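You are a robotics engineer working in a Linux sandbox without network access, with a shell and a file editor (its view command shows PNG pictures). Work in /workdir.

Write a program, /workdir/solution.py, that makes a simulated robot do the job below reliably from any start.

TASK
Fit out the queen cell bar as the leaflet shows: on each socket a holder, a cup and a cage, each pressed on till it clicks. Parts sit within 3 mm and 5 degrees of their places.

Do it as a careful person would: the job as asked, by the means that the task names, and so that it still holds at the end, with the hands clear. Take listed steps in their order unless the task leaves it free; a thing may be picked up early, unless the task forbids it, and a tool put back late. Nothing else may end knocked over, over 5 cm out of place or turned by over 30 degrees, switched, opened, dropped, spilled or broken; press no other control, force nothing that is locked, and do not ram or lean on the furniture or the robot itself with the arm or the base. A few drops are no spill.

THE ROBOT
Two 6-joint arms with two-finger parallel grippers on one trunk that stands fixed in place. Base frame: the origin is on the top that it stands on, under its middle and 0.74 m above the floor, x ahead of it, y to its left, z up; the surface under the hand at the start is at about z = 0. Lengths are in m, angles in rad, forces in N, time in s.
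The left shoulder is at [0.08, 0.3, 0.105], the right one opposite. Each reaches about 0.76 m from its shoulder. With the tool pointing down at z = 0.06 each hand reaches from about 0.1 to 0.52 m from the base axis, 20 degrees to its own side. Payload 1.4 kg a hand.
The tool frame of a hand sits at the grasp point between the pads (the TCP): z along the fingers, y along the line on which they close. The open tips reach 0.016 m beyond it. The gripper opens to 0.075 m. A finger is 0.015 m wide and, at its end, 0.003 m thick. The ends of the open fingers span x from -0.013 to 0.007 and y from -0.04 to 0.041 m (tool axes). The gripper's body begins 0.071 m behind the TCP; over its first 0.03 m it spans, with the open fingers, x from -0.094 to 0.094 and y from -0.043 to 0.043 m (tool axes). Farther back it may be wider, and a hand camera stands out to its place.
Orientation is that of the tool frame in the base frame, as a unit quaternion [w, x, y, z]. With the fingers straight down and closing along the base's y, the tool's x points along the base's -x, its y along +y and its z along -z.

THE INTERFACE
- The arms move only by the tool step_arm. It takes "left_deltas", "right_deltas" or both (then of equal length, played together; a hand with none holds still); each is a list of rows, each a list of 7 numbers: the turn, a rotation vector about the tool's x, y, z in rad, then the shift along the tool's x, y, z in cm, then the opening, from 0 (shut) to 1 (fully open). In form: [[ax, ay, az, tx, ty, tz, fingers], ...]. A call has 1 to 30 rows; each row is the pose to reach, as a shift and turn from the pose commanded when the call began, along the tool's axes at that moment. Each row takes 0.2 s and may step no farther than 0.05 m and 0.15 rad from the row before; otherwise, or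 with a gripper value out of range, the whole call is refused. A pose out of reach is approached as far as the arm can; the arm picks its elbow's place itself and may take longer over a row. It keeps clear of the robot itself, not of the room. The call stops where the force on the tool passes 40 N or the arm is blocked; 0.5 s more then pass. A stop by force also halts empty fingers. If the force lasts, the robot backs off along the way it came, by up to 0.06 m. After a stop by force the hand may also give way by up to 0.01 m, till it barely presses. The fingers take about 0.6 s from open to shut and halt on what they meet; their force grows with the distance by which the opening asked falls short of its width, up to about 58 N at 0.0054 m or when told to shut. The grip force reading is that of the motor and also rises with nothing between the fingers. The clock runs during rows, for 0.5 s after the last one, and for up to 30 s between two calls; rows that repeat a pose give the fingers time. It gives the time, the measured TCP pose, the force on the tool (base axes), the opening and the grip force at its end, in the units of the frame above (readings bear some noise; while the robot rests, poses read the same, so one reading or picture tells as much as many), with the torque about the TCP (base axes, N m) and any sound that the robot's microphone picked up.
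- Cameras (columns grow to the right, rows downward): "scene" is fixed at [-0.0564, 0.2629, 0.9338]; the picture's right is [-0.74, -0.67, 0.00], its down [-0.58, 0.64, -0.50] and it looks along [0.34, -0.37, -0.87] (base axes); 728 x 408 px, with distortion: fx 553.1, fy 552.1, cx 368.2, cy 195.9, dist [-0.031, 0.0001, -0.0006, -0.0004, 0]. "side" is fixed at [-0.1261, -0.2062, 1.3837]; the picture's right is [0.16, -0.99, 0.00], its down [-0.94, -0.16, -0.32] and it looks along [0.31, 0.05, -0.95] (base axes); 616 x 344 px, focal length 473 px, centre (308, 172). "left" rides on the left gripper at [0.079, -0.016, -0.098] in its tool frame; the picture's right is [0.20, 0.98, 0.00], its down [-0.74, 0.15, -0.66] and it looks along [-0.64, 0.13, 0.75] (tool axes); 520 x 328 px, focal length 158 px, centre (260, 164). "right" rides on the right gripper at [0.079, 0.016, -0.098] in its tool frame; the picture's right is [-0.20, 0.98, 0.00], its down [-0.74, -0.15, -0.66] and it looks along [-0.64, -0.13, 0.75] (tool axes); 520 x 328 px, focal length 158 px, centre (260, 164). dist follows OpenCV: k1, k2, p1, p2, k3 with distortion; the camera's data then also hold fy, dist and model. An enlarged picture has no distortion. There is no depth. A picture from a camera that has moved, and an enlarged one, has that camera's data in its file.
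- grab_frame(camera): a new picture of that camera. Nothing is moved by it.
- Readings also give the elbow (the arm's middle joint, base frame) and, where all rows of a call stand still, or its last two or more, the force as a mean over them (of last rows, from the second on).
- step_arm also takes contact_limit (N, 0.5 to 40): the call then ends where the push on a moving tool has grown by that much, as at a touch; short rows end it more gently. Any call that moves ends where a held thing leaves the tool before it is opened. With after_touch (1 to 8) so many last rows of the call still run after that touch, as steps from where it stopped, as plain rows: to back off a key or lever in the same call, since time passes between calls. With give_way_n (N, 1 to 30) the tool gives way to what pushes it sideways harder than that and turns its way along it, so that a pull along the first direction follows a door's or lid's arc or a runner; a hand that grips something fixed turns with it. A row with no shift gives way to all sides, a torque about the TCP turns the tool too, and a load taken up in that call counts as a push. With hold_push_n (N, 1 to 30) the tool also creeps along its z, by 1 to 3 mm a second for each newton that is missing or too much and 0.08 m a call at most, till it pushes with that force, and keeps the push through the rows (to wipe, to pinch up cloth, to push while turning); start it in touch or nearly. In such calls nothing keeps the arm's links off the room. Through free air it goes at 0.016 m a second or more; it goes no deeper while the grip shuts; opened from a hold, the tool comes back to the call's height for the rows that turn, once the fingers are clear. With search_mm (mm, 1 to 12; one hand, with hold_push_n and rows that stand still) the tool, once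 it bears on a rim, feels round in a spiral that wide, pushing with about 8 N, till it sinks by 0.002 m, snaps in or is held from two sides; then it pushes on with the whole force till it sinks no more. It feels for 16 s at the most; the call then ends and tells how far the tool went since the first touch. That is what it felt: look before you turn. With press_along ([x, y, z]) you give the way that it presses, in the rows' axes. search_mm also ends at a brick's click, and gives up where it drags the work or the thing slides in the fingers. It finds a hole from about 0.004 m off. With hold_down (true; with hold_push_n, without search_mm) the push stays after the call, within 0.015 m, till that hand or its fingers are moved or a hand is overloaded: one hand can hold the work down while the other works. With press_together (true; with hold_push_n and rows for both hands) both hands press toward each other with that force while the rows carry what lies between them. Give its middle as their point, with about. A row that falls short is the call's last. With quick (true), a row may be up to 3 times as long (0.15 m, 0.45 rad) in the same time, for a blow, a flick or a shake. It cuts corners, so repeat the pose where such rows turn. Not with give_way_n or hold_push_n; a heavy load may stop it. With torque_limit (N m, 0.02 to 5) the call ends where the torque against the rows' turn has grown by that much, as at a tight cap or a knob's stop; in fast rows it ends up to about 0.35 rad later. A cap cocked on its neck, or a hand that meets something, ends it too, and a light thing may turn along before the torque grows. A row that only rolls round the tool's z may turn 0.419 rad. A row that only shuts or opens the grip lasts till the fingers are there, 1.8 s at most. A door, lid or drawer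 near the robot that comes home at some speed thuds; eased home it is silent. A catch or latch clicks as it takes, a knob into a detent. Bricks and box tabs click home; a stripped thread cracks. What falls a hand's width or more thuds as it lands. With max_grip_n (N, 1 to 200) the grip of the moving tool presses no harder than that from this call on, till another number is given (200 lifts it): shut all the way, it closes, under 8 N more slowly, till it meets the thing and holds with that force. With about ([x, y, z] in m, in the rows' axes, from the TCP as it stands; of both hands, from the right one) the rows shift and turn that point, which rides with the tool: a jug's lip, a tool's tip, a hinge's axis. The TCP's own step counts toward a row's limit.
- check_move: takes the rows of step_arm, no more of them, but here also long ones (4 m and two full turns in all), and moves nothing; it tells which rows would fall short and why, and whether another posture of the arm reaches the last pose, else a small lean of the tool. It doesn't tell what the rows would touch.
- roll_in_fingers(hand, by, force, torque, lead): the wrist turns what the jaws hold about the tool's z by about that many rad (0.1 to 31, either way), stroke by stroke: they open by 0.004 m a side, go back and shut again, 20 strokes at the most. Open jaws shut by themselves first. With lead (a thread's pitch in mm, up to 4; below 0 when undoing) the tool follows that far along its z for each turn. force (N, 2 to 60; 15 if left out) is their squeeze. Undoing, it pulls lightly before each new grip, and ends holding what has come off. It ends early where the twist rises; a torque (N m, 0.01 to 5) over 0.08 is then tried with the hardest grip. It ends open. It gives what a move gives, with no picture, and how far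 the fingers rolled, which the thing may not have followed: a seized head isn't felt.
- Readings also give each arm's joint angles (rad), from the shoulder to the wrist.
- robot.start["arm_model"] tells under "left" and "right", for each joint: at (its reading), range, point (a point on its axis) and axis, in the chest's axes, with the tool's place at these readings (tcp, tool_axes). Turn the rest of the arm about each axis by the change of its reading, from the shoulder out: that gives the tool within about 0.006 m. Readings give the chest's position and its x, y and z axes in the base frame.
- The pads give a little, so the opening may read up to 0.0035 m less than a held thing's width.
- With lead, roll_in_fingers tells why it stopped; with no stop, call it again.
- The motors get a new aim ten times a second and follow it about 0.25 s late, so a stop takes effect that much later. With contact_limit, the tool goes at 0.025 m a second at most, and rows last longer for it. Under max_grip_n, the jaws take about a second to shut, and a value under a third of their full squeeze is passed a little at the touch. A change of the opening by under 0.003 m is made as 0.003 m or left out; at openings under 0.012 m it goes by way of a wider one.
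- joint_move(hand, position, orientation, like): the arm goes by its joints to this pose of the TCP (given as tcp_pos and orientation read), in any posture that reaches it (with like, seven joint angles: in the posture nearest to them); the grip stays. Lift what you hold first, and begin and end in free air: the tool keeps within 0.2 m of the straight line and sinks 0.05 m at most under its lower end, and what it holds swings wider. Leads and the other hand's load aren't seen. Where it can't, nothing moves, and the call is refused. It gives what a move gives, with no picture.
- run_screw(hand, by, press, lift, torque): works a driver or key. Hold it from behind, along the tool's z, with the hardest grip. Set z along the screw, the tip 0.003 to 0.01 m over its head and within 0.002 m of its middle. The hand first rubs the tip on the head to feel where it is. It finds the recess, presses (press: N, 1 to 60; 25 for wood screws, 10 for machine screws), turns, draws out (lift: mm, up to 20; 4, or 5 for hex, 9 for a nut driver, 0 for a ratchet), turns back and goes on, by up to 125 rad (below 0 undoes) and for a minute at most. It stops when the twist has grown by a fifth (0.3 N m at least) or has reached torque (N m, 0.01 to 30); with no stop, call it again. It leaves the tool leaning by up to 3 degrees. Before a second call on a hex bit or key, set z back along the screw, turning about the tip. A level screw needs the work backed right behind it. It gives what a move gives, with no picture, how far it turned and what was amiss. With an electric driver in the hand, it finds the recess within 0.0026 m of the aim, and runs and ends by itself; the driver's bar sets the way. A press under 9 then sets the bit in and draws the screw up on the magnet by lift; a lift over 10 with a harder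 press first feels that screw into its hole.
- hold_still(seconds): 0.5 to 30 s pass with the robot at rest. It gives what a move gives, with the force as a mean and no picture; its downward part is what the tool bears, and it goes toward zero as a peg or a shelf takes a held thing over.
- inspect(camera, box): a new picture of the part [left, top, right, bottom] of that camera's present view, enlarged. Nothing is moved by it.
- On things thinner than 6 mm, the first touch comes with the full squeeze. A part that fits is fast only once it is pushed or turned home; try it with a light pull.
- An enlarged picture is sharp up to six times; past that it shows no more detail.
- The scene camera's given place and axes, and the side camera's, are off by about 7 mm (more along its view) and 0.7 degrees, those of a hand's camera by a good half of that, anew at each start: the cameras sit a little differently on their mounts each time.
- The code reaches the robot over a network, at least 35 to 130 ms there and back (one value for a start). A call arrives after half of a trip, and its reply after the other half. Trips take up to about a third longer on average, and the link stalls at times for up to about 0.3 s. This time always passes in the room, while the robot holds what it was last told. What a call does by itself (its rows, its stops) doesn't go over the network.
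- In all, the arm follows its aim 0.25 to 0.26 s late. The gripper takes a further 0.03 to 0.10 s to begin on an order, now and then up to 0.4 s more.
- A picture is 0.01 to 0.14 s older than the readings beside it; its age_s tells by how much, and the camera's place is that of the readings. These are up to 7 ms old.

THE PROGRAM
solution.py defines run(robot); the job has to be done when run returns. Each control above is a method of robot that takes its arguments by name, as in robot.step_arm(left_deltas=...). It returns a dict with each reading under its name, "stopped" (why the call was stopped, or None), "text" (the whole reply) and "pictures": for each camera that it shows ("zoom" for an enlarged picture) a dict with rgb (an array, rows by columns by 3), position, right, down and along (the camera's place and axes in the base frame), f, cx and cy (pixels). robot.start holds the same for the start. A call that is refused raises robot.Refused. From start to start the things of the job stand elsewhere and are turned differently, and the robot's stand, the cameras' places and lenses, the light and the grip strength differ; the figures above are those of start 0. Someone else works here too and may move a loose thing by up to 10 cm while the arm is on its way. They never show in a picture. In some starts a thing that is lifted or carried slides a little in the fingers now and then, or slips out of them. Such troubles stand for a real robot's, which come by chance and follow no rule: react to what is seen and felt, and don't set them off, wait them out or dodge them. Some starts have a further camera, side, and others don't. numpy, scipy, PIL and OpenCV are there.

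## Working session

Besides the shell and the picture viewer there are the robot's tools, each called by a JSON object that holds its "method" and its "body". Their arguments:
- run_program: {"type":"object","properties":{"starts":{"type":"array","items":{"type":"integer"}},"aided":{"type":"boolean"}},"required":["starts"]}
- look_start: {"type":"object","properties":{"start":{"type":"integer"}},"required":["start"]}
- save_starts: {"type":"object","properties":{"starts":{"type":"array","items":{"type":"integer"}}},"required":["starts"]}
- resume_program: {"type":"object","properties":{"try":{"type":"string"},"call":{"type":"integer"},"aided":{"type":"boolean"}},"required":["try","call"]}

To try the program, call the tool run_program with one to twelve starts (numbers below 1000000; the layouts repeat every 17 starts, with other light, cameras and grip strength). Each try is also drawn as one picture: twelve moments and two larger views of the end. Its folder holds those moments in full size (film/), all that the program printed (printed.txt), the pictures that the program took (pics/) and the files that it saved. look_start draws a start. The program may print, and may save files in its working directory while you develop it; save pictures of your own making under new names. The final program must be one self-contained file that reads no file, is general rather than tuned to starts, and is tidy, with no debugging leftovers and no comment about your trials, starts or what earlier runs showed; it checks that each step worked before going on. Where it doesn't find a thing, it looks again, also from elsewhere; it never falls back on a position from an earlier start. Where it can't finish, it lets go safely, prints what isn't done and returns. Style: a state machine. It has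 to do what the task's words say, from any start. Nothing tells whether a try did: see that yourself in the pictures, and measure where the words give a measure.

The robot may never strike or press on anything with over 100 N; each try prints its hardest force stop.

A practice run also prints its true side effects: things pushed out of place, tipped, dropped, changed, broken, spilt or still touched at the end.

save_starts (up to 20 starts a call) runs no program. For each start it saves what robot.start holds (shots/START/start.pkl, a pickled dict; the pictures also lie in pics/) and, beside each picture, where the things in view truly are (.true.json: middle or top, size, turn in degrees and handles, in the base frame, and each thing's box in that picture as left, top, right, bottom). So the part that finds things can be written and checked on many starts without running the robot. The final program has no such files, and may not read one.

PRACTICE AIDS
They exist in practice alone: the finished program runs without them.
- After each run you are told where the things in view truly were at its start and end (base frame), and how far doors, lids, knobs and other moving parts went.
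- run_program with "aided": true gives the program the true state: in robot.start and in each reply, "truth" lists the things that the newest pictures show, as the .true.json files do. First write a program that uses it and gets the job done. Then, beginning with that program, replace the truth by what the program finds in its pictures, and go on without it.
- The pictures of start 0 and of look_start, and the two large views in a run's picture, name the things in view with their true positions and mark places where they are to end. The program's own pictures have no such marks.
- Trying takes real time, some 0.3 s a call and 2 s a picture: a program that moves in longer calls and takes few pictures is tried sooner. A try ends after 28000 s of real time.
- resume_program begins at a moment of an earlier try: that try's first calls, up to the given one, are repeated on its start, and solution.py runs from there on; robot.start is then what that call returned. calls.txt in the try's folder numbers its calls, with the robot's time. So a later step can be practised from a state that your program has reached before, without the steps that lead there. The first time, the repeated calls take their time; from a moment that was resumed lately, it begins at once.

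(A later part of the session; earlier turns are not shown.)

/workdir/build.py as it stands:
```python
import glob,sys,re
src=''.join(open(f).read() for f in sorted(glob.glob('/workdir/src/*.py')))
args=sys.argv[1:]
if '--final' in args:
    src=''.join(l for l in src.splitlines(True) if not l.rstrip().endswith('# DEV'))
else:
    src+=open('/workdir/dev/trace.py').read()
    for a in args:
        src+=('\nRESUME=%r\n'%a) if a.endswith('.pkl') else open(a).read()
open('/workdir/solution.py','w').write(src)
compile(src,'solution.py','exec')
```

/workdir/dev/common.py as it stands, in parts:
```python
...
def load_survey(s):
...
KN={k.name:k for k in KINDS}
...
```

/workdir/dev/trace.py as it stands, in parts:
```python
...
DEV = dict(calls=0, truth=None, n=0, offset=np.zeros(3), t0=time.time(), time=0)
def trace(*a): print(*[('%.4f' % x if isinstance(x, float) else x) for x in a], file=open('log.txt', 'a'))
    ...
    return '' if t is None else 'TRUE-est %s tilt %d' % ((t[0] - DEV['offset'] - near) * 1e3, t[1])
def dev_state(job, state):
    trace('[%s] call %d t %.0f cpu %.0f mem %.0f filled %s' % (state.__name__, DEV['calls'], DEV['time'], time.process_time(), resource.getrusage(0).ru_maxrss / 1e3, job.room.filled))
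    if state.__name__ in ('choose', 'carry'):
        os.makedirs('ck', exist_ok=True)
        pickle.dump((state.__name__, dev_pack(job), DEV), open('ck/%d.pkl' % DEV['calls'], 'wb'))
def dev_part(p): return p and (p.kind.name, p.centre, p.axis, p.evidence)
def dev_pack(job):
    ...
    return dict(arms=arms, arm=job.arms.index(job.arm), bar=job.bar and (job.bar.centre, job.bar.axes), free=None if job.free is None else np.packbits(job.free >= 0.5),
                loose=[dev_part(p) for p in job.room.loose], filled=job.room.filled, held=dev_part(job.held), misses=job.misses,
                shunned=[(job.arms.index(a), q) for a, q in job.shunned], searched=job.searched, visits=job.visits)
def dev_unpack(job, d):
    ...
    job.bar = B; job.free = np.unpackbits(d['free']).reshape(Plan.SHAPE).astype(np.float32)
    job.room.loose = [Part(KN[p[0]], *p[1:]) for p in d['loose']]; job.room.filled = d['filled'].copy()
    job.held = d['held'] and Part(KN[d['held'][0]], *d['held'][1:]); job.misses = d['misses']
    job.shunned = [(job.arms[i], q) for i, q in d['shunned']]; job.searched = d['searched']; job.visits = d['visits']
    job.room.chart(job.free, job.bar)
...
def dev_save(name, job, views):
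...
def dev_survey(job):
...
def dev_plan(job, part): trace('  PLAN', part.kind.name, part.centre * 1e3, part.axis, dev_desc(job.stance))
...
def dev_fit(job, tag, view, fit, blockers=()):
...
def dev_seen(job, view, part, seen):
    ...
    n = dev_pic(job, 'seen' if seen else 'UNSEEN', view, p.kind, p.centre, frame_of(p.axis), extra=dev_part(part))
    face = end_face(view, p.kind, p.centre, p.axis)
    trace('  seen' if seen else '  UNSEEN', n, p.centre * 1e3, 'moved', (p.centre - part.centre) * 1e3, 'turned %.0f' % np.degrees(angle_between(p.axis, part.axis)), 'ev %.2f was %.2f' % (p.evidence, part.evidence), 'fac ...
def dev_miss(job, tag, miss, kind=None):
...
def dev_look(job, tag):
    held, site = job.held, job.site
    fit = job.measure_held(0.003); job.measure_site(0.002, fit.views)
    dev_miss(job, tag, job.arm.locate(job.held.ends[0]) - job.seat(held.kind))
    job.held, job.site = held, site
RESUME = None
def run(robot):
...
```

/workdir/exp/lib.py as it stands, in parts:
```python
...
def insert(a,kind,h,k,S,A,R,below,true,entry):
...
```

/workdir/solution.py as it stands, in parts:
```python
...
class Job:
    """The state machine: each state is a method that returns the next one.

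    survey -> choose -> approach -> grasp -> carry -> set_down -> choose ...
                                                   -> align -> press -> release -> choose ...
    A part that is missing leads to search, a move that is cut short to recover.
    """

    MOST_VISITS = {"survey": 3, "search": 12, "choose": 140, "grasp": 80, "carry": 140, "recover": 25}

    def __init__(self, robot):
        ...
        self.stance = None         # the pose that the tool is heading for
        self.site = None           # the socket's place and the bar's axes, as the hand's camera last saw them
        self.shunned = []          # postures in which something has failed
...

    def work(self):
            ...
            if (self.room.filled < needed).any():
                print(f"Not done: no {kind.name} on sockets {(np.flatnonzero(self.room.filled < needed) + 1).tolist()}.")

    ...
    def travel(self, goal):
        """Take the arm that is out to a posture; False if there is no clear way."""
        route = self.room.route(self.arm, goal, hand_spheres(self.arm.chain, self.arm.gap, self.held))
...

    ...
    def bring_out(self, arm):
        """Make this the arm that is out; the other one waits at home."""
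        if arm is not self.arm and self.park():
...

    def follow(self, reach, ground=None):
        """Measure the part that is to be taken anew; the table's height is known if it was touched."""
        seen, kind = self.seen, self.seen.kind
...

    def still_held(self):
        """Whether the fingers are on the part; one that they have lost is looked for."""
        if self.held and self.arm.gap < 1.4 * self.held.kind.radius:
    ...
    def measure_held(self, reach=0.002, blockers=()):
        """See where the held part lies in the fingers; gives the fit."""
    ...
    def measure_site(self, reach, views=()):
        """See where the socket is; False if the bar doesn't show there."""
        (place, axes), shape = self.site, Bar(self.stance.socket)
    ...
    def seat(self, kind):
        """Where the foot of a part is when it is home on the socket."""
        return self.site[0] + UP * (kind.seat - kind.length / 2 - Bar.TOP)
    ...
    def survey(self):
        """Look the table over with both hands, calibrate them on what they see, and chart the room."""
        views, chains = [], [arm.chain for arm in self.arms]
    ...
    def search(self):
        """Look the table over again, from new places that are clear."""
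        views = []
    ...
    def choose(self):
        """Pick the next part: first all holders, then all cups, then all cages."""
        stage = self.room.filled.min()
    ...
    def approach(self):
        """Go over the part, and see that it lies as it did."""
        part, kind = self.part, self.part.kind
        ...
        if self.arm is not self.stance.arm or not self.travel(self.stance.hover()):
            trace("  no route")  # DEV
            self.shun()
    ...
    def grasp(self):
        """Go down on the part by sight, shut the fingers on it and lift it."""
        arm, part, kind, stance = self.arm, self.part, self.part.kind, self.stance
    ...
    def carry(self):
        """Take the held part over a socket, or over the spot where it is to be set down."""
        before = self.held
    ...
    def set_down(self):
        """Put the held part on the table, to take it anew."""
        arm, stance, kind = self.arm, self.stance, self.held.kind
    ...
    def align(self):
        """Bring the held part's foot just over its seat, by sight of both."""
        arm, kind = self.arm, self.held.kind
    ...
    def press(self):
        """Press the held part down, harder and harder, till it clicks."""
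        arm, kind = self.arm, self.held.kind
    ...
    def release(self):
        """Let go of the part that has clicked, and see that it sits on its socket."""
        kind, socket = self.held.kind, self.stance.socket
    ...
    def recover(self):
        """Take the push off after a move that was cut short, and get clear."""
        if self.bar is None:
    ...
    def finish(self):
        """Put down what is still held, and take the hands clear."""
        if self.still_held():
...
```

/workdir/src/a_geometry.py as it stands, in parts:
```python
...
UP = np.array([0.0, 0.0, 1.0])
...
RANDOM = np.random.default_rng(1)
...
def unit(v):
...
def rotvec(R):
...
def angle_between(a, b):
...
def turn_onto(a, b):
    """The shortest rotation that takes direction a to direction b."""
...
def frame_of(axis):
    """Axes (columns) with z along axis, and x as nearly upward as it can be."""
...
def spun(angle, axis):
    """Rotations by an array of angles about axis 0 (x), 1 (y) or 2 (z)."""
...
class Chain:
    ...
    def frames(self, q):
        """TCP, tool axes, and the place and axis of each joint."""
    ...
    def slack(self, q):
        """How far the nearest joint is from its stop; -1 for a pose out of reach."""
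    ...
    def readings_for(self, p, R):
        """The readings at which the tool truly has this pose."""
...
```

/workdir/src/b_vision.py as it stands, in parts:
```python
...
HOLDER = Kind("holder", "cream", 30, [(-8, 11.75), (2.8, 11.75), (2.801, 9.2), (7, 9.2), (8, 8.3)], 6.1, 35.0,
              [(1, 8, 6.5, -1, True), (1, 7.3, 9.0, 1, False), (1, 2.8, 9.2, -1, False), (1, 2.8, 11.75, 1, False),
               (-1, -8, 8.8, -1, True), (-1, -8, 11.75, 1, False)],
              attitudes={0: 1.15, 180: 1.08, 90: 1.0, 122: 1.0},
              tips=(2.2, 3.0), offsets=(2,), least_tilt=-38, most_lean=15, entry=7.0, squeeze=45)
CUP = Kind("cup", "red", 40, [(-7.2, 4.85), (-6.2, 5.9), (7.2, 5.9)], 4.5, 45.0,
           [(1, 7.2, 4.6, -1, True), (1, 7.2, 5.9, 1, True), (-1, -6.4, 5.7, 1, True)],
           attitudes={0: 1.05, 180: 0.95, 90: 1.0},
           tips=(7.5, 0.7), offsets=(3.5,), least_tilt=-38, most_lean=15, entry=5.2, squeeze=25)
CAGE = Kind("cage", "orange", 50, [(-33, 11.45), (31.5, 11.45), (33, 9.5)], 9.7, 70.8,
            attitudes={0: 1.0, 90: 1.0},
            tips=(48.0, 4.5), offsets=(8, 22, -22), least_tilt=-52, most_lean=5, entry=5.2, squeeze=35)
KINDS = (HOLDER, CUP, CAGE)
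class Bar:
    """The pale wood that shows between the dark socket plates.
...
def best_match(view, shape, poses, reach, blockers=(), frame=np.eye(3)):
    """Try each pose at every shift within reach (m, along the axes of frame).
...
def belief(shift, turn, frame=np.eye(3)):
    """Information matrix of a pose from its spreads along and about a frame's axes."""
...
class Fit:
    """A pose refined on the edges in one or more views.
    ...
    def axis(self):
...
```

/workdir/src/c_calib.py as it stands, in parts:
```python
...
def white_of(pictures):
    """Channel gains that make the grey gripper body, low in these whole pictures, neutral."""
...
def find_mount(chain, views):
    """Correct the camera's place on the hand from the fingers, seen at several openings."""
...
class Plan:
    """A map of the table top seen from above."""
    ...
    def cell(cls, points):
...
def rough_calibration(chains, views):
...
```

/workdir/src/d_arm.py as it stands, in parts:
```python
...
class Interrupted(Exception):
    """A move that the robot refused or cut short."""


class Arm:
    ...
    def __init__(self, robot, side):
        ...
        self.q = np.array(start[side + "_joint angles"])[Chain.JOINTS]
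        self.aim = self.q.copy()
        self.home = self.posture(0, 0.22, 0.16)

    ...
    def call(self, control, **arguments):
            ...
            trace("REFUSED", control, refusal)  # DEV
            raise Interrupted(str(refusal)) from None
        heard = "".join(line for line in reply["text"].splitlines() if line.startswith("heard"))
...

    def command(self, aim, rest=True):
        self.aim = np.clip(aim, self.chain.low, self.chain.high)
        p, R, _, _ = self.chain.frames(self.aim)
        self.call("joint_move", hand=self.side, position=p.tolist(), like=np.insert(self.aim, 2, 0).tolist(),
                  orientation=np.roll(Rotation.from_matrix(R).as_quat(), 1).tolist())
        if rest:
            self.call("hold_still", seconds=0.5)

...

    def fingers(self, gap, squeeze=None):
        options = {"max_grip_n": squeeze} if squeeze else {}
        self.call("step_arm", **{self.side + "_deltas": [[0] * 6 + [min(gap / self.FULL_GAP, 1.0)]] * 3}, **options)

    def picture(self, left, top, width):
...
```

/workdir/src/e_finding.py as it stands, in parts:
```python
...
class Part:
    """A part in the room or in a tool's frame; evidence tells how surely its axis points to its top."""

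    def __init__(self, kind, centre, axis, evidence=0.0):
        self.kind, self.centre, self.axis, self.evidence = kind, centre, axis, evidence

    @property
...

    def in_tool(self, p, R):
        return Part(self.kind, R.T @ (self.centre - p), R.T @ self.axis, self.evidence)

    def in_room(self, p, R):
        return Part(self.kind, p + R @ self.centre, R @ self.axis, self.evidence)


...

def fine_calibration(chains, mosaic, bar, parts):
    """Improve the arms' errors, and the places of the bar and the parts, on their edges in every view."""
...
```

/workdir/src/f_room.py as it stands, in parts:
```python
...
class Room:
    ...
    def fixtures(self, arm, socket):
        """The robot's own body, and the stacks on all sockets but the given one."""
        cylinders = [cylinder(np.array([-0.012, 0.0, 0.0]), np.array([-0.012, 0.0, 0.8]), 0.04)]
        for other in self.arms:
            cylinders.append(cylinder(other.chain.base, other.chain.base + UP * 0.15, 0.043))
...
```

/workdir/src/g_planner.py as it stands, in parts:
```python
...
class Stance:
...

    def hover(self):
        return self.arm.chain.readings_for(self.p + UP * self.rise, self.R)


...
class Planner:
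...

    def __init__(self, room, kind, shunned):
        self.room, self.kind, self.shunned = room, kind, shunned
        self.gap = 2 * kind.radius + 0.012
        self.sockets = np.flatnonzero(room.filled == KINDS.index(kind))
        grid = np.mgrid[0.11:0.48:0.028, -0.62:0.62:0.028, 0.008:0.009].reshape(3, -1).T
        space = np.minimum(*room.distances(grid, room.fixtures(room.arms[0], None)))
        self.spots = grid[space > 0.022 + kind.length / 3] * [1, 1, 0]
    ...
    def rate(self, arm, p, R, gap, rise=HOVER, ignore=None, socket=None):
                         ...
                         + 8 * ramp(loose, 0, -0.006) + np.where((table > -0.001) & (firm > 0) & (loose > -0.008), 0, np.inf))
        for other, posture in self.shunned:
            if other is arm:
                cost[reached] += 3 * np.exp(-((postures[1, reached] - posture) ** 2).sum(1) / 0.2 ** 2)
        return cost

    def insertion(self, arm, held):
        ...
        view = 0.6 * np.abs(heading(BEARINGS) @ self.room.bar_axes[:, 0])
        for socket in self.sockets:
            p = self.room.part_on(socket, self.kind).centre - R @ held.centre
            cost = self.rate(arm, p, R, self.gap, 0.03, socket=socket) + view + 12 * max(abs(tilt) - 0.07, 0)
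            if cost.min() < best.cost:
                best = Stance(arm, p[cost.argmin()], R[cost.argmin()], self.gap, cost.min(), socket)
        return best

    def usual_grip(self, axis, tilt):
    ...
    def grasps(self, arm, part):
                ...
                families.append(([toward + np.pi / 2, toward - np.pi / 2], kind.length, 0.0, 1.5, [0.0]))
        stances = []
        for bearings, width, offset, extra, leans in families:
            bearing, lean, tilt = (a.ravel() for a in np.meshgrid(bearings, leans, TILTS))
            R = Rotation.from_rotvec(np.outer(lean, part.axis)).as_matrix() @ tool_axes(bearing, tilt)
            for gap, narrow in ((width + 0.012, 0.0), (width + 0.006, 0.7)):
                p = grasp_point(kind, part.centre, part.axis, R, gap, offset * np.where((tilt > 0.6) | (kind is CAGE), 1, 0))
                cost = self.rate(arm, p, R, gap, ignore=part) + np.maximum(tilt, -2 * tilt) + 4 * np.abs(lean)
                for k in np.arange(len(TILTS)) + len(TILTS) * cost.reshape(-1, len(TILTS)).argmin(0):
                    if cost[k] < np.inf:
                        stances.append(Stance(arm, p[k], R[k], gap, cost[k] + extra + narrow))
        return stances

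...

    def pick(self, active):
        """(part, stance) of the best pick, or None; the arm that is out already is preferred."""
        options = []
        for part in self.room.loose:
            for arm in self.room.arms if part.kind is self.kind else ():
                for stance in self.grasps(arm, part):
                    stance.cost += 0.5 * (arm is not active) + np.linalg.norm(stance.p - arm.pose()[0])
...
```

```bash
cd /workdir; python3 - <<'E'
def sub(p,pairs):
    s=open(p).read()
    for a,b in pairs:
        assert s.count(a)==1,(p,a,s.count(a))
        s=s.replace(a,b)
    open(p,'w').write(s)
sub('src/d_arm.py',[('''    def command(self, aim, rest=True):
        self.aim = np.clip(aim, self.chain.low, self.chain.high)
        p, R, _, _ = self.chain.frames(self.aim)
        self.call("joint_move", hand=self.side, position=p.tolist(), like=np.insert(self.aim, 2, 0).tolist(),
                  orientation=np.roll(Rotation.from_matrix(R).as_quat(), 1).tolist())
        if rest:
''','''    def row(self, posture):
        """The row of step_arm that leads from the present aim to a posture."""
        (p, goal), (R, axes), _, _ = self.chain.frames(np.array([self.aim, posture]))
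        return [*rotvec(R.T @ axes).tolist(), *(100 * R.T @ (goal - p)).tolist(), self.opening]

    def clear_of_body(self, posture):
        """Whether the robot finds this posture clear of its own body."""
        text = self.call("check_move", **{self.side + "_deltas": [self.row(posture)]})["text"]
        return not ("robot's body" in text and "no clear posture" in text)

    def command(self, aim, rest=True):
        aim = np.clip(aim, self.chain.low, self.chain.high)
        p, R, _, _ = self.chain.frames(aim)
        row, before, self.aim = self.row(aim), self.aim, aim
        try:
            self.call("joint_move", hand=self.side, position=p.tolist(), like=np.insert(aim, 2, 0).tolist(),
                      orientation=np.roll(Rotation.from_matrix(R).as_quat(), 1).tolist())
        except Refusal:
            # Close to the robot's body, a short step goes as far as it can.
            if np.linalg.norm(row[:3]) > 0.14 or np.linalg.norm(row[3:6]) > 4.5:
                self.aim = before
                raise
            self.call("step_arm", **{self.side + "_deltas": [row]})
        if rest:
'''),
('''    """A move that the robot refused or cut short."""
''','''    """A move that didn't get to its end."""


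class Refusal(Interrupted):
    """A move that the robot didn't begin."""
'''),
("raise Interrupted(str(refusal)) from None","raise Refusal(str(refusal)) from None"),
("        self.aim = self.q.copy()\n","        self.aim, self.opening = self.q.copy(), 1.0\n"),
('''        self.call("step_arm", **{self.side + "_deltas": [[0] * 6 + [min(gap / self.FULL_GAP, 1.0)]] * 3}, **options)
''','''        self.opening = min(gap / self.FULL_GAP, 1.0)
        self.call("step_arm", **{self.side + "_deltas": [self.row(self.aim)] * 3}, **options)
'''),
('''    def fingers(self''','''    def feel_for_hole(self, force):
        """Press straight down, and let the robot feel round till what it holds sinks in."""
        self.command(self.q)
        reply = self.call("step_arm", **{self.side + "_deltas": [self.row(self.aim)] * 2}, hold_push_n=force,
                          search_mm=3, press_along=(-self.pose()[1][2]).tolist())
        trace("  feel", reply["text"][:600])  # DEV
        self.aim = self.q

    def fingers(self'''),
])
sub('src/e_finding.py',[('''    """A part in the room or in a tool's frame; evidence tells how surely its axis points to its top."""

    def __init__(self, kind, centre, axis, evidence=0.0):
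        self.kind, self.centre, self.axis, self.evidence = kind, centre, axis, evidence
''','''    """A part in the room or in a tool's frame.

    evidence tells how surely its axis points to its top, tries how often it went down on each
    socket without a click.
    """

    def __init__(self, kind, centre, axis, evidence=0.0):
        self.kind, self.centre, self.axis, self.evidence = kind, centre, axis, evidence
        self.tries = np.zeros(len(Bar.SOCKETS))
'''),
('''    def in_tool(self, p, R):
        return Part(self.kind, R.T @ (self.centre - p), R.T @ self.axis, self.evidence)

    def in_room(self, p, R):
        return Part(self.kind, p + R @ self.centre, R @ self.axis, self.evidence)
''','''    def at(self, centre, axis):
        """The same part in another pose."""
        part = copy.copy(self)
        part.centre, part.axis = centre, axis
        return part

    def in_tool(self, p, R):
        return self.at(R.T @ (self.centre - p), R.T @ self.axis)

    def in_room(self, p, R):
        return self.at(p + R @ self.centre, R @ self.axis)
''')])
sub('src/f_room.py',[('''        cylinders = [cylinder(np.array([-0.012, 0.0, 0.0]), np.array([-0.012, 0.0, 0.8]), 0.04)]
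''','''        cylinders = [cylinder(np.array([-0.012, 0.0, 0.0]), np.array([-0.012, 0.0, 0.8]), 0.04),
                     cylinder(np.array([0.005, -0.3, 0.035]), np.array([0.005, 0.3, 0.035]), 0.025)]
''')])
sub('src/g_planner.py',[('''    def hover(self):
        return self.arm.chain.readings_for(self.p + UP * self.rise, self.R)
''','''    def posture(self, height):
        return self.arm.chain.readings_for(self.p + UP * height, self.R)

    def hover(self):
        return self.posture(self.rise)
'''),
('''    def __init__(self, room, kind, shunned):
        self.room, self.kind, self.shunned = room, kind, shunned
''','''    def __init__(self, room, kind, shunned, tries):
        self.room, self.kind, self.shunned = room, kind, shunned
'''),
('''        self.sockets = np.flatnonzero(room.filled == KINDS.index(kind))
''','''        self.sockets = np.flatnonzero(room.filled == KINDS.index(kind))
        self.reluctance = 4 * self.STEP * (tries[self.sockets] - tries[self.sockets].min())
'''),
('''        for other, posture in self.shunned:
            if other is arm:
                cost[reached] += 3 * np.exp(-((postures[1, reached] - posture) ** 2).sum(1) / 0.2 ** 2)
''','''        for other, posture, barred in self.shunned:
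            if other is arm:
                distance = np.linalg.norm(postures[1, reached] - posture, axis=1)
                cost[reached] += (np.where(distance < 0.07, np.inf, np.exp(-(distance / 0.3) ** 2)) if barred
                                  else 3 * np.exp(-(distance / 0.2) ** 2))
'''),
('''        for socket in self.sockets:
            p = self.room.part_on(socket, self.kind).centre - R @ held.centre
            cost = self.rate(arm, p, R, self.gap, 0.03, socket=socket) + view + 12 * max(abs(tilt) - 0.07, 0)
            if cost.min() < best.cost:
                best = Stance(arm, p[cost.argmin()], R[cost.argmin()], self.gap, cost.min(), socket)
        return best
''','''        stances = []
        for socket, reluctance in zip(self.sockets, self.reluctance):
            p = self.room.part_on(socket, self.kind).centre - R @ held.centre
            cost = self.rate(arm, p, R, self.gap, 0.03, socket=socket) + view + 12 * max(abs(tilt) - 0.07, 0)
            stances.append(Stance(arm, p[cost.argmin()], R[cost.argmin()], self.gap, cost.min() + reluctance, socket))
        best = min(stances, key=lambda stance: stance.cost)
        if self.kind is CAGE and best.cost < np.inf:      # it may have to be tried on every socket
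            costs = np.array([stance.cost for stance in stances])[self.reluctance == 0]
            best.cost += np.minimum(np.maximum(costs - best.cost, 0), self.STEP).mean()
        return best
'''),
("cost = self.rate(arm, p, R, gap, ignore=part) + np.maximum(tilt, -2 * tilt) + 4 * np.abs(lean)",
 "cost = self.rate(arm, p, R, gap, ignore=part) + np.maximum(tilt, -2 * tilt)\n                cost += np.abs(lean) * 0.05 / kind.radius"),
('''    def pick(self, active):
        """(part, stance) of the best pick, or None; the arm that is out already is preferred."""
        options = []
        for part in self.room.loose:
            for arm in self.room.arms if part.kind is self.kind else ():
''','''    def pick(self, parts, active):
        """(part, stance) of the best pick, or None; the arm that is out already is preferred."""
        options = []
        for part in parts:
            for arm in self.room.arms:
'''),
])
E
cat > src/h_job.py <<'E'


# ---------------------------------------------------------------- the job

# Where a hand looks from: degrees inward, radius, height, tilt, lean and roll.
LOOKOUTS = np.array([(0, 0.22, 0.16, 0, 0, 0), (0, 0.31, 0.13, -0.05, -0.3, 0.4), (30, 0.32, 0.13, 0, 0.25, -0.5),
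                     (55, 0.33, 0.14, 0, -0.2, 0.3), (65, 0.19, 0.13, -0.15, 0, -0.4), (30, 0.2, 0.12, 0.35, 0, 0.6),
                     (30, 0.22, 0.1, -0.1, 0.35, 0), (-35, 0.3, 0.15, 0, 0, -0.3), (-60, 0.19, 0.13, -0.2, 0, 0.3)])


class Job:
    """The state machine: each state is a method that returns the next one.

    survey -> choose -> approach -> grasp -> carry -> set_down -> choose ...
                                                   -> align -> press -> release -> choose ...
    A part that is missing leads to search, a press without a click to withdraw or regrip,
    a move that is cut short to recover.
    """

    MOST_VISITS = {"survey": 3, "search": 12, "choose": 200, "grasp": 80, "carry": 200, "press": 70, "recover": 25}

    def __init__(self, robot):
        self.arms = [Arm(robot, side) for side in ("right", "left")]
        self.room, self.arm = Room(self.arms), self.arms[0]
        self.bar = self.free = None
        self.part = None           # the loose part that is to be taken
        self.seen = None           # that part, as the hand's camera last saw it
        self.held = None           # the part in the fingers, in the tool's frame
        self.stance = None         # the pose that the tool is heading for
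        self.site = None           # the socket's place and the bar's axes, as the hand's camera last saw them
        self.shunned = []          # postures in which something has failed
        self.searched = False      # whether the table was searched since a part last went missing
        self.doubts = 0            # how often the held part was unseen or missed its socket
        self.regrips = 0           # how often it was gripped anew on its socket
        self.visits = Counter()

    def work(self):
        state = self.survey
        while state:
            name = state.__name__
            self.visits[name] += 1
            if self.visits[name] > self.MOST_VISITS.get(name, np.inf):
                state = self.finish
            dev_state(self, state)  # DEV
            try:
                state = state()
            except Interrupted:
                state = None if state == self.finish else self.recover
        for kind, needed in zip(KINDS, range(1, 4)):
            if (self.room.filled < needed).any():
                print(f"Not done: no {kind.name} on sockets {(np.flatnonzero(self.room.filled < needed) + 1).tolist()}.")

    # ------------------------------------------------------------ helpers

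    def planner(self, part):
        return Planner(self.room, part.kind, self.shunned, part.tries)

    def shun(self, barred=False):
        self.shunned.append((self.stance.arm, self.stance.hover(), barred))

    def stance_is_clear(self):
        """Ask the robot whether the stance keeps off its body; one that doesn't is barred."""
        stance = self.stance
        clear = all(stance.arm.clear_of_body(stance.posture(height)) for height in (-0.002, stance.rise))
        if not clear:
            trace("  barred")  # DEV
            self.shun(barred=True)
        return clear

    def travel(self, goal):
        """Take the arm that is out to a posture; False if there is no clear way."""
        route = self.room.route(self.arm, goal, hand_spheres(self.arm.chain, self.arm.gap, self.held))
        if route:
            self.arm.go(*route)
        return bool(route)

    def park(self):
        if not self.travel(self.arm.home):
            self.arm.rise(0.06)
            return self.travel(self.arm.home)
        return True

    def bring_out(self, arm):
        """Make this the arm that is out; the other one waits at home."""
        if arm is not self.arm and self.park():
            self.arm = arm
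        return arm is self.arm

    def follow(self, reach, ground=None):
        """Measure the part that is to be taken anew; the table's height is known if it was touched."""
        seen, kind = self.seen, self.seen.kind
        view = self.arm.close_view(seen.ends, kind.radius + reach + 0.002)
        _, centre, axes = best_match(view, kind, [(seen.centre, frame_of(seen.axis))], [reach, reach, 0.002])
        slope = 0.004 if is_standing(seen.axis) or kind is CUP else 0.03
        expected = seen.centre if ground is None else np.r_[seen.centre[:2], ground + kind.lowest(seen.axis)]
        fit = Fit([view], kind, centre, axes, belief([0.01, 0.01, 0.002 if ground is None else 0.0003],
                                                     [slope, slope, 0.1]), expected=expected)
        dev_fit(self, "follow", view, fit)  # DEV
        self.seen = seen.at(fit.centre, fit.axis)
        return fit.support > 0.45

    def shut_on(self, part):
        """Shut the fingers on a part that is between them; False if they don't meet it."""
        self.arm.fingers(0.0, part.kind.squeeze)
        if min(abs(self.arm.gap + 0.0008 - width) for width in (2 * part.kind.radius, part.kind.length)) > 0.002:
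            return False
        held = part.in_tool(*self.arm.pose())
        self.held = held.at(held.centre * [1, 0, 1], unit(held.axis * ([1, 0, 1] if abs(held.axis[1]) < 0.7 else [0, 1, 0])))
        return True

    def still_held(self):
        """Whether the fingers are on the part; one that they have lost is looked for."""
        if self.held and self.arm.gap < 1.4 * self.held.kind.radius:
            trace("  LOST", self.arm.gap)  # DEV
            self.held, self.searched = None, False
        return bool(self.held)

    def watch_held(self):
        """See whether the held part has slid or turned in the fingers, and if so how it lies now."""
        held, kind = self.held, self.held.kind
        view = self.arm.close_view(held.in_room(*self.arm.pose()).ends, kind.radius + 0.008)
        fit = fit_in_fingers(view, held)
        dev_fit(self, "held", view, fit)  # DEV
        if fit.support < 0.45:
            fits = [fit_in_fingers(view, guess) for guess in slips(view, held)]
            fit = max([fit, *fits], key=lambda other: other.support - 0.15 * (other is not fit))
            dev_fit(self, "held2", view, fit)  # DEV
        now = held.at(fit.centre, fit.axis).in_tool(view.tcp, view.tool)
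        if fit.support < 0.3:
            self.doubts += 1
        elif np.linalg.norm(now.centre - held.centre) > 0.002 or angle_between(now.axis, held.axis) > 0.04:
            trace("  SLID", (now.centre - held.centre) * 1e3, np.degrees(angle_between(now.axis, held.axis)))  # DEV
            self.held = now
        return view

    def measure_site(self, reach, views=()):
        """See where the socket is; False if the bar doesn't show there."""
        (place, axes), shape = self.site, Bar(self.stance.socket)
        view = self.arm.close_view(place + np.outer([-0.075, 0.075], axes[:, 0]), 0.02)
        shift = place - self.room.sockets[self.stance.socket]
        blockers = [part.at(part.centre + shift, UP) for part in self.room.fitted()]
        blockers += [self.held.in_room(view.tcp, view.tool)] if self.held else []
        _, centre, _ = best_match(view, shape, [(place, axes)], reach, blockers)
        fit = Fit([view, *views], shape, centre, axes, belief(0.006, 0.015), blockers)
        dev_fit(self, "site", view, fit, blockers)  # DEV
        if fit.support > 0.6:
            self.site = (fit.centre, fit.axes)
        return fit.support > 0.6

    def seat(self, kind):
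        """Where the foot of a part is when it is home on the socket."""
        return self.site[0] + UP * (kind.seat - kind.length / 2 - Bar.TOP)

    def off_seat(self):
        """From the seat to the held part's foot."""
        return self.arm.locate(self.held.ends[0]) - self.seat(self.held.kind)

    def let_go(self, gap, rise):
        self.arm.command(self.arm.q)
        self.held = None
        self.arm.fingers(gap)
        self.arm.rise(rise)

    # ------------------------------------------------------------ states

    def survey(self):
        """Look the table over with both hands, calibrate them on what they see, and chart the room."""
        views, chains = [], [arm.chain for arm in self.arms]
        for arm in self.arms:
            arm.go(arm.home)
            fingers = []
            for gap in (Arm.FULL_GAP, 0.025):
                arm.fingers(gap)
                fingers.append(arm.view_of(arm.picture(190, 110, 140)))
            arm.fingers(0.0)
            wide = []
            for lookout in LOOKOUTS[:None if arm.side == "right" else -2]:
                arm.go(arm.posture(*lookout + (self.visits["survey"] > 1) * RANDOM.normal(0, [5, 0, 0, 0.1, 0.1, 0.2])))
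                wide.append(arm.wide_view())
            arm.go(arm.home)
            arm.white[:] = white_of([view.pixels for view in wide])
            support = find_mount(arm.chain, fingers)
            trace("mount", arm.side, support, arm.chain.mount_shift * 1e3)  # DEV
            views += wide
        dev_save("survey", self, views)  # DEV
        rough_calibration(chains, views)
        mosaic = Mosaic(views)
        bar = mosaic.bar()
        if bar is None:
            return self.survey
        self.room.loose = [part for kind in KINDS for part in mosaic.parts(kind, bar)]
        fine_calibration(chains, mosaic, bar, self.room.loose)
        mosaic = Mosaic(views)
        self.bar, self.free = mosaic.bar() or bar, mosaic.free
        self.room.chart(self.free, self.bar)
        dev_survey(self)  # DEV
        return self.choose

    def search(self):
        """Look the table over again, from new places that are clear."""
        views = []
        for arm in sorted(self.arms, key=lambda arm: arm is not self.arm):
            if not self.bring_out(arm):
                continue
            arm.fingers(0.0)
            for lookout in LOOKOUTS:
                varied = lookout + RANDOM.normal(0, [9, 0.025, 0.015, 0.12, 0.12, 0.35], (30, 6))
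                goals = np.array([arm.posture(*row) for row in varied])
                goals = goals[arm.chain.slack(goals) > 0.05]
                goals = goals[self.room.clearances(arm, goals, hand_spheres(arm.chain, 0.0)).min(0) > 0.03]
                if len(goals) and self.travel(goals[0]):
                    views.append(arm.wide_view())
        dev_save("search", self, views)  # DEV
        if views:
            mosaic = Mosaic(views)
            found = [part for kind in KINDS[self.room.filled.min():]
                     for part in mosaic.parts(kind, self.bar, self.room.fitted())]
            for part in self.room.loose:
                same = [new for new in found if new.kind is part.kind and np.linalg.norm(new.centre - part.centre) < 0.015]
                if same:
                    same[0].tries = part.tries
                elif mosaic.free[Plan.cell(part.centre)] < 0.5:
                    found.append(part)
            self.room.loose, self.free = found, np.maximum(self.free, mosaic.free)
            self.room.chart(self.free, self.bar)
        self.searched = True
        dev_survey(self)  # DEV
        return self.choose

    def choose(self):
        """Pick the next part: first all holders, then all cups, then all cages."""
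        stage = self.room.filled.min()
        if stage == len(KINDS):
            return self.finish
        known = Counter(part.kind for part in self.room.loose)
        if not self.searched and any(known[kind] < (self.room.filled <= k).sum() for k, kind in enumerate(KINDS)):
            return self.search
        parts = [part for part in self.room.loose if part.kind is KINDS[stage]]
        begun = [[part] for part in parts if part.tries.any()]
        for group in begun + [[part for part in parts if not part.tries.any()]]:
            choice = group and self.planner(group[0]).pick(group, self.arm)
            if choice:
                self.part, self.stance = choice
                dev_plan(self, self.part)  # DEV
                return self.approach if self.stance_is_clear() else self.choose
        return self.search

    def approach(self):
        """Go over the part, and see that it lies as it did."""
        part, kind = self.part, self.part.kind
        if self.bring_out(self.stance.arm):
            self.arm.fingers(self.stance.gap)
        if self.arm is not self.stance.arm or not self.travel(self.stance.hover()):
            trace("  no route")  # DEV
            self.shun()
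            return self.choose
        view = self.arm.close_view(part.ends, kind.radius + 0.02)
        seen = recognise([view], kind, part.centre, 0.016)
        dev_seen(self, view, part, seen)  # DEV
        if seen is None:
            self.room.loose.remove(part)
            self.searched = False
            self.shun()
            return self.choose
        evidence = seen.evidence + min(part.evidence, 0.5) * seen.axis @ part.axis
        part.evidence, axis = abs(evidence), seen.axis * (1 if evidence >= 0 else -1)
        if np.linalg.norm(seen.centre - part.centre) > 0.009 or angle_between(axis, part.axis) > 0.25:
            part.centre, part.axis = np.r_[seen.centre[:2], kind.lowest(axis)], axis
            return self.choose
        self.seen = part.at(seen.centre, UP * np.sign(axis[2]) if is_standing(axis) else axis)
        return self.grasp

    def grasp(self):
        """Go down on the part by sight, shut the fingers on it and lift it."""
        arm, part, kind, stance = self.arm, self.part, self.part.kind, self.stance
        grip = part.in_tool(stance.p, stance.R).centre
        standing = is_standing(part.axis)

        def move(height, sideways, upward):
            R = stance.R if standing else turn_onto(part.axis, self.seen.axis) @ stance.R
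            arm.place(grip, self.seen.centre + UP * height, R, sideways, upward, rounds=4)

        move(0.022, 0.0015, 0.002)
        found, ground = self.follow(0.004), None
        if found and kind is CUP and not standing:
            spheres = hand_spheres(arm.chain, arm.gap)
            lowest = spheres[np.argmin(spheres[:, :3] @ stance.R[2] - spheres[:, 3])]
            move(0.005, 0.0015, 0.0015)
            if arm.touch(lowest[:3], 0.01):
                ground = arm.locate(lowest[:3])[2] - lowest[3]
                found = self.follow(0.003, ground)
        elif found:
            move(0.0, 0.001, 0.001)
            found = self.follow(0.003)
        if found:
            move(0.0, 0.001, 0.001)
            found = self.follow(0.002, ground)
        found = found and self.shut_on(self.seen)
        trace("  grip", found, arm.gap, "want", grip * 1e3, "seen", self.seen.in_tool(*arm.pose()).centre * 1e3)  # DEV
        if not found:
            self.let_go(stance.gap, stance.rise)
            self.shun()
            return self.choose
        self.doubts = self.regrips = 0
        self.room.loose.remove(part)
        arm.rise(stance.rise)
        if not self.still_held():
            return self.choose
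        self.watch_held()
        return self.carry

    def carry(self):
        """Take the held part over a socket, or over the spot where it is to be set down."""
        before = self.held
        stance = self.planner(before).put(self.arm, before, may_insert=self.doubts < 2)
        if stance.cost == np.inf:
            return self.finish
        self.stance = stance
        dev_plan(self, before)  # DEV
        if not self.stance_is_clear():
            return self.carry
        if not self.travel(stance.hover()):
            trace("  no route")  # DEV
            self.shun()
            return self.carry
        if not self.still_held():
            return self.choose
        self.watch_held()
        if np.linalg.norm(self.held.centre - before.centre) > 0.004 or angle_between(self.held.axis, before.axis) > 0.08:
            return self.carry
        return self.set_down if stance.socket is None else self.align

    def set_down(self):
        """Put the held part on the table, to take it anew."""
        arm, stance, kind = self.arm, self.stance, self.held.kind
        part = self.held.in_room(stance.p, stance.R)
        low = self.held.centre - stance.R[2] * kind.lowest(part.axis)
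        spot = stance.p + stance.R @ low
        arm.place(low, spot + UP * 0.024, stance.R, 0.003, 0.003)
        arm.place(low, spot + UP * 0.007, stance.R, 0.003, 0.0015)
        arm.touch(low, 0.016)
        part = self.held.in_room(*arm.pose())
        part.axis = UP * np.sign(part.axis[2]) if is_standing(part.axis) else unit(part.axis * [1, 1, 0])
        part.centre[2] = kind.lowest(part.axis)
        self.room.loose.append(part)
        self.let_go(stance.gap, stance.rise)
        return self.choose

    def align(self):
        """Bring the held part's foot just over its seat, by sight of both."""
        arm, kind = self.arm, self.held.kind
        self.site = (self.room.sockets[self.stance.socket], self.room.bar_axes)
        if not self.measure_site(0.012):
            self.shun()
            return self.carry
        low = kind.entry + 0.003
        for height in (low + 0.009, low, low, low, low, low):
            R = turn_onto(self.stance.R @ self.held.axis, UP) @ self.stance.R
            arm.place(self.held.ends[0], self.seat(kind) + UP * height + dev_error(self), R, 0.0005 if height == low else 0.001,
                      0.0012, 0.015, rounds=5)
            if not self.still_held():
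                return self.choose
            self.measure_site(0.003, [self.watch_held()])
            dev_miss(self, "align", self.off_seat())  # DEV
            if height == low and np.hypot(*(self.off_seat() - dev_error(self))[:2]) < 0.0006:
                break
        if np.hypot(*(self.off_seat() - dev_error(self))[:2]) > 0.0015:
            self.shun()
            return self.withdraw
        arm.clicks = 0
        return self.press

    def press(self):
        """Press the held part down, harder and harder, till it clicks."""
        arm, held, kind, socket = self.arm, self.held, self.held.kind, self.stance.socket
        foot, line, R = held.ends[0], self.seat(kind) + dev_error(self), arm.pose()[1]
        arm.touch(foot, self.off_seat()[2] + 0.001)
        dev_look(self, "touched")  # DEV
        most = 30 if kind is HOLDER else min(20 + 5 * held.tries[socket], 30)
        for force in np.arange(10, most + 1, 5):
            if not arm.clicks:
                arm.push(foot, line, R, force)
                trace("  push", force, self.off_seat() * 1e3, arm.force, arm.clicks)  # DEV
            if force == 15 and not arm.clicks and self.off_seat()[2] > kind.entry - 0.002:
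                dev_look(self, "on rim")  # DEV
                arm.feel_for_hole(12)
                line = arm.locate(foot)
                trace("  felt", self.off_seat() * 1e3, arm.force, arm.clicks)  # DEV
                if not arm.clicks and self.off_seat()[2] > kind.entry - 0.002:
                    dev_look(self, "still on rim")  # DEV
                    self.doubts += 1
                    return self.withdraw
        dev_look(self, "clicked" if arm.clicks else "no click")  # DEV
        if arm.clicks:
            return self.release
        if kind is HOLDER:
            return self.regrip
        held.tries[socket] += 1
        return self.withdraw

    def regrip(self):
        """A holder that is half on would lift the bar: leave it there, and grip it anew, straight."""
        arm, kind, gap = self.arm, self.held.kind, self.stance.gap
        self.regrips += 1
        if self.regrips > 2:
            print(f"Not done: the {kind.name} on socket {self.stance.socket + 1} didn't click.")
            return self.release
        part = self.held.at(self.seat(kind) + UP * (kind.length / 2 + 0.0015), UP)
        grip = part.in_tool(self.stance.p + part.centre - self.room.part_on(self.stance.socket, kind).centre, self.stance.R)
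        self.let_go(gap, 0.0)
        arm.place(grip.centre, part.centre, self.stance.R, 0.0007, 0.001, 0.015, rounds=5)
        if self.shut_on(part):
            return self.press
        self.searched = False
        self.let_go(gap, self.stance.rise)
        return self.choose

    def withdraw(self):
        """Lift the held part off the socket that didn't take it."""
        self.arm.command(self.arm.q)
        self.arm.rise(self.stance.rise - self.off_seat()[2])
        if not self.still_held():
            return self.choose
        self.watch_held()
        return self.carry

    def release(self):
        """Let go of the part that has clicked, and see that it sits on its socket."""
        kind, socket = self.held.kind, self.stance.socket
        self.let_go(self.stance.gap, self.stance.rise + 0.005)
        self.room.filled[socket] += 1
        self.measure_site(0.003)
        part = Part(kind, self.seat(kind) + UP * kind.length / 2, UP)
        view = self.arm.close_view(part.ends, kind.radius + 0.006)
        fit = Fit([view], kind, part.centre, frame_of(UP), belief(0.002, 0.03))
        dev_fit(self, "seated", view, fit)  # DEV
        dev_miss(self, "seated", fit.centre - part.centre, kind)  # DEV
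        return self.choose

    def recover(self):
        """Take the push off after a move that was cut short, and get clear."""
        if self.bar is None:
            return self.survey
        self.arm.command(self.arm.q)
        was_held = self.held
        if self.stance and bool(was_held) == self.still_held():
            self.shun()
        if was_held and not self.held or self.arm.gap < 0.03 and not self.held and self.stance:
            self.arm.fingers(self.stance.gap)
        self.arm.rise(0.025)
        return self.carry if self.held else self.choose

    def finish(self):
        """Put down what is still held, and take the hands clear."""
        if self.still_held():
            self.stance = self.planner(self.held).put(self.arm, self.held, may_insert=False)
            if self.stance.cost < np.inf and self.travel(self.stance.hover()):
                self.set_down()
            else:
                self.arm.touch(self.held.centre, 0.15)
                self.let_go(2 * self.held.kind.radius + 0.012, HOVER)
        if self.bar is not None:
            self.park()
        return None


def run(robot):
    Job(robot).work()
E
python3 - <<'E'
p='/workdir/src/e_finding.py';s=open(p).read()
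s=s.replace('''def fine_calibration(''','''PAD = np.array([0.0, 0.0, 0.009])     # what a part turns about in the fingers (tool frame)


def fit_in_fingers(view, held):
    """Fit a held part, which can only slide downward and turn between the pads."""
    part, R = held.in_room(view.tcp, view.tool), view.tool
    slide = np.r_[-0.003 * UP, 0, 0, 0]
    turn = 0.04 * np.r_[np.cross(R[:, 1], R @ (held.centre - PAD)), R[:, 1]]
    spread = np.outer(slide, slide) + np.outer(turn, turn) + np.linalg.inv(belief([3e-4, 6e-4, 3e-4], [0.012, 0.002, 0.012], R))
    return Fit([view], part.kind, part.centre, frame_of(part.axis), np.linalg.inv(spread), reach=0.001)


def slips(view, held):
    """The likeliest ways in which a held part may have slipped (tool frame)."""
    down = unit(-view.tool[2] * [1, 0, 1])
    frame = view.tool @ np.column_stack([np.cross([0, 1, 0], down), [0, 1, 0], down])
    matches = []
    for turn in spun(np.arange(-0.9, 0.91, 0.1), 1):
        guess = held.at(PAD + turn @ (held.centre - PAD) + 0.004 * down, turn @ held.axis).in_room(view.tcp, view.tool)
        matches.append(best_match(view, held.kind, [(guess.centre, frame_of(guess.axis))], [0.001, 0, 0.01], frame=frame))
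    matches.sort(key=lambda match: -match[0])
    return [held.at(centre, axes[:, 2]).in_tool(view.tcp, view.tool) for _, centre, axes in matches[:3]]


def fine_calibration(''');open(p,'w').write(s)
p='/workdir/dev/trace.py';s=open(p).read()
s=s.replace("def dev_part(p): return p and (p.kind.name, p.centre, p.axis, p.evidence)","def dev_part(p): return p and (p.kind.name, p.centre, p.axis, p.evidence, p.tries)\ndef dev_unpart(p):\n    q = Part({k.name: k for k in KINDS}[p[0]], *p[1:4]); q.tries = p[4].copy(); return q")
s=s.replace("misses=job.misses,","doubts=job.doubts,").replace("shunned=[(job.arms.index(a), q) for a, q in job.shunned]","shunned=[(job.arms.index(a), q, b) for a, q, b in job.shunned]")
s=s.replace("[Part(KN[p[0]], *p[1:]) for p in d['loose']]","[dev_unpart(p) for p in d['loose']]").replace("Part(KN[d['held'][0]], *d['held'][1:]); job.misses = d['misses']","dev_unpart(d['held']); job.doubts = d['doubts']")
s=s.replace("[(job.arms[i], q) for i, q in d['shunned']]","[(job.arms[i], q, b) for i, q, b in d['shunned']]")
s=s.replace("    face = end_face(view, p.kind, p.centre, p.axis)\n","    face = DEV_H\n")
s=s.replace('''    held, site = job.held, job.site
    fit = job.measure_held(0.003); job.measure_site(0.002, fit.views)
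    dev_miss(job, tag, job.arm.locate(job.held.ends[0]) - job.seat(held.kind))
    job.held, job.site = held, site
''','''    if not LOOK: return
    site = job.site; m = job.off_seat()
    job.measure_site(0.002)
    dev_miss(job, tag + ' by readings %s' % (m * 1e3), job.off_seat())
    job.site = site
LOOK = True
ERRORS = {}
CAP = 4200
def dev_error(job):
    return np.array(ERRORS.get(job.visits['align'], (0, 0, 0))) / 1e3
''')
s=s.replace("def dev_state(job, state):\n","def dev_state(job, state):\n    if DEV['calls'] > CAP and state.__name__ == 'choose': job.visits['choose'] = 1000\n")
open(p,'w').write(s)
p='/workdir/dev/pics.py';s=open(p).read()
s=s.replace("*b[1:])","*b[1:4])");open(p,'w').write(s)
E
cat > exp/e1.py <<'E'
ERRORS = {2: (2.0, 0, 0), 4: (0, 2.5, 0), 7: (1.8, 0, 0), 9: (0, -2.2, 0), 12: (-2, 0, 0), 14: (0, 2.5, 0)}
E
python3 build.py exp/e1.py; cat dev/brief.sh; cd dev; sed -i "s/Planner(room,\([a-zA-Z]*\),\[\])/Planner(room,\1,[],np.zeros(5))/" t10.py; cat t10.py; cat mkroom.py
```

```text
#!/bin/bash
# brief.sh log from to : compact view
sed -n "${2:-1},${3:-99999}p" $1 | grep -v '^  site\|^\[approach\|^\[choose\|^\[grasp\|^\[carry\|^    ' | sed 's/ cpu .*//; s/  */ /g; s/\[ /[/g; s/ \]/]/g' | cut -c1-${4:-170}
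from common import *
V='-v' in sys.argv
for s in [int(a) for a in sys.argv[1:] if a!='-v']:
    room=load_room(s);active=room.arms[0];n=0;t0=time.time();worst=0;tr=0
    for kind in KINDS:
        while any(p.kind is kind for p in room.loose) and (room.filled==KINDS.index(kind)).any() and n<60:
            t=time.time();P=Planner(room,kind,[],np.zeros(5));r=P.pick(active);n+=1
            if r is None: print(s,'NO PLAN',kind.name,[(p.centre*1e3,p.axis) for p in room.loose if p.kind is kind],room.filled);break
            part,st=r;t1=time.time()
            if st.arm is not active:
                if room.route(active,active.home,hand_spheres(active.chain,.03)) is None: print('no way home')
                active.q=active.home
            active=st.arm;r1=room.route(active,st.hover(),hand_spheres(active.chain,st.gap));active.q=st.hover()
            held=part.in_tool(st.p,st.R);room.loose.remove(part);pt=Planner(room,kind,[],np.zeros(5)).put(active,held);t2=time.time()
            r2=room.route(active,pt.hover(),hand_spheres(active.chain,.02,held));active.q=pt.hover();tr+=time.time()-t2
            if V or r1 is None or r2 is None or st.cost>3 or (pt.socket is not None and pt.cost>2): print(' ',kind.name,desc(st),'->',desc(pt),r1 and len(r1),r2 and len(r2),'t%.1f %.1f %.1f'%(t1-t,t2-t1,time.time()-t2))
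            if pt.socket is None:
                ax=pt.R@held.axis;c=pt.p+pt.R@held.centre;ax=UP if ax[2]>.8 else unit(ax*[1,1,0]);room.loose.append(Part(kind,np.r_[c[:2],kind.lowest(ax)],ax))
            else: room.filled[pt.socket]+=1;active.q=active.chain.readings_for(pt.p+UP*.035,pt.R)
    print(s,'ops',n,room.filled,'t %.0f route %.0f'%(time.time()-t0,tr))
from common import *
class FakeRobot:
    def __init__(s,n): s.start=pickle.load(open(f'/workdir/shots/{n}/start.pkl','rb'))
for s in (0,1,3,4,7,11,14,15):
    chains,views,gv=load_survey(s)
    for h,ch in chains.items(): find_mount(ch,gv[h])
    rough_calibration(list(chains.values()),views)
    M=Mosaic(views);b=M.bar();parts=[p for k in KINDS for p in M.parts(k,b)]
    fine_calibration(list(chains.values()),M,b,parts);M=Mosaic(views);b=M.bar()
    pickle.dump(dict(chains={h:c.__dict__ for h,c in chains.items()},free=M.free.astype(np.float16),bar=(b.centre,b.axes),parts=[(p.kind.name,p.centre,p.axis) for p in parts]),open(f'room{s}.pkl','wb'))
```

```bash
cd /workdir/dev; cat ../truth.py; cat > t39.py <<'E'
from common import *
for s in map(int,sys.argv[1:]):
    chains,views,gv=load_survey(s);t0=time.time()
    for h,ch in chains.items(): find_mount(ch,gv[h])
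    rough_calibration(list(chains.values()),views)
    M=Mosaic(views);b=M.bar();parts=[p for k in KINDS for p in M.parts(k,b)]
    adj=fine_calibration(list(chains.values()),M,b,parts);M=Mosaic(views);b=M.bar()
    pickle.dump(dict(chains={h:c.__dict__ for h,c in chains.items()},free=M.free.astype(np.float16),bar=(b.centre,b.axes),parts=[(p.kind.name,p.centre,p.axis) for p in parts]),open(f'room{s}.pkl','wb'))
    T=things(s);T=list(T.values()) if isinstance(T,dict) else T;E=[];bad=[]
    for p in parts:
        t=min([t for t in T if t['name'].endswith(p.kind.name)],key=lambda t:np.linalg.norm(np.array(t['centre'])-p.centre));E.append(np.array(t['centre'])-p.centre)
        if abs(np.degrees(np.arccos(p.axis[2]))-t['tilt'])>20: bad.append((p.kind.name,p.centre.round(3),p.axis.round(1),t['tilt']))
    E=np.array(E)*1e3;print(s,dict(Counter(p.kind.name for p in parts)),len(adj.sightings),'mean',E.mean(0),'max',np.abs(E-np.median(E,0)).max(0),bad,'t%.0f'%(time.time()-t0),flush=True)
E
(OMP_NUM_THREADS=1 python3 t39.py 0 1 3 4 > /tmp/a.txt 2>&1 &  OMP_NUM_THREADS=1 python3 t39.py 7 11 14 15 > /tmp/b.txt 2>&1; wait); cat /tmp/a.txt /tmp/b.txt
```

```text
import json,glob
def things(s):
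    out={}
    for f in sorted(glob.glob(f'/workdir/shots/{s}/pics/*.true.json')):
        for t in json.load(open(f))['things']:
            out[(t['name'],tuple(t['centre']))]=t
    return sorted(out.values(),key=lambda t:t['name'])
0 {'holder': 5, 'cup': 5, 'cage': 5} 106 mean [12.18 -1.92  0.11] max [7.48 2.34 3.24] [('holder', array([0.53, 0.1 , 0.01]), array([ 0.9,  0. , -0.5]), 0)] t21
1 {'holder': 5, 'cup': 6, 'cage': 5} 121 mean [-10.39  11.94  -0.21] max [ 12.81 211.62   2.6 ] [('cup', array([ 0.42, -0.38,  0.01]), array([-0.,  0., -1.]), 90)] t27
3 {'holder': 6, 'cup': 5, 'cage': 5} 94 mean [ 8.29 14.09 -0.4 ] max [138.3  234.01   3.81] [('holder', array([ 0.13, -0.41,  0.01]), array([ 0.8, -0.7, -0. ]), 0)] t24
4 {'holder': 5, 'cup': 5, 'cage': 5} 95 mean [16.21  4.4   0.2 ] max [2.25 6.48 2.91] [] t23
7 {'holder': 5, 'cup': 6, 'cage': 5} 103 mean [-6.57 25.32 -0.25] max [ 73.58 338.74   3.14] [('holder', array([0.46, 0.45, 0.01]), array([ 0.6,  0.8, -0. ]), 0), ('cup', array([ 0.38, -0.24,  0.01]), array([-0., -0., -1.]), 90)] t23
11 {'holder': 5, 'cup': 5, 'cage': 4} 115 mean [10.67 -2.17  0.22] max [123.82  49.44   2.71] [('holder', array([ 0.53, -0.  ,  0.01]), array([ 0.8,  0.4, -0.5]), 0)] t23
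14 {'holder': 5, 'cup': 5, 'cage': 5} 116 mean [ 1.1  -3.92  0.39] max [1.92 1.17 1.78] [] t27
15 {'holder': 5, 'cup': 5, 'cage': 5} 106 mean [1.14 6.46 0.53] max [3.71 4.36 4.01] [('holder', array([ 0.14, -0.41,  0.01]), array([-0.1, -0.8, -0.5]), 0)] t22
```

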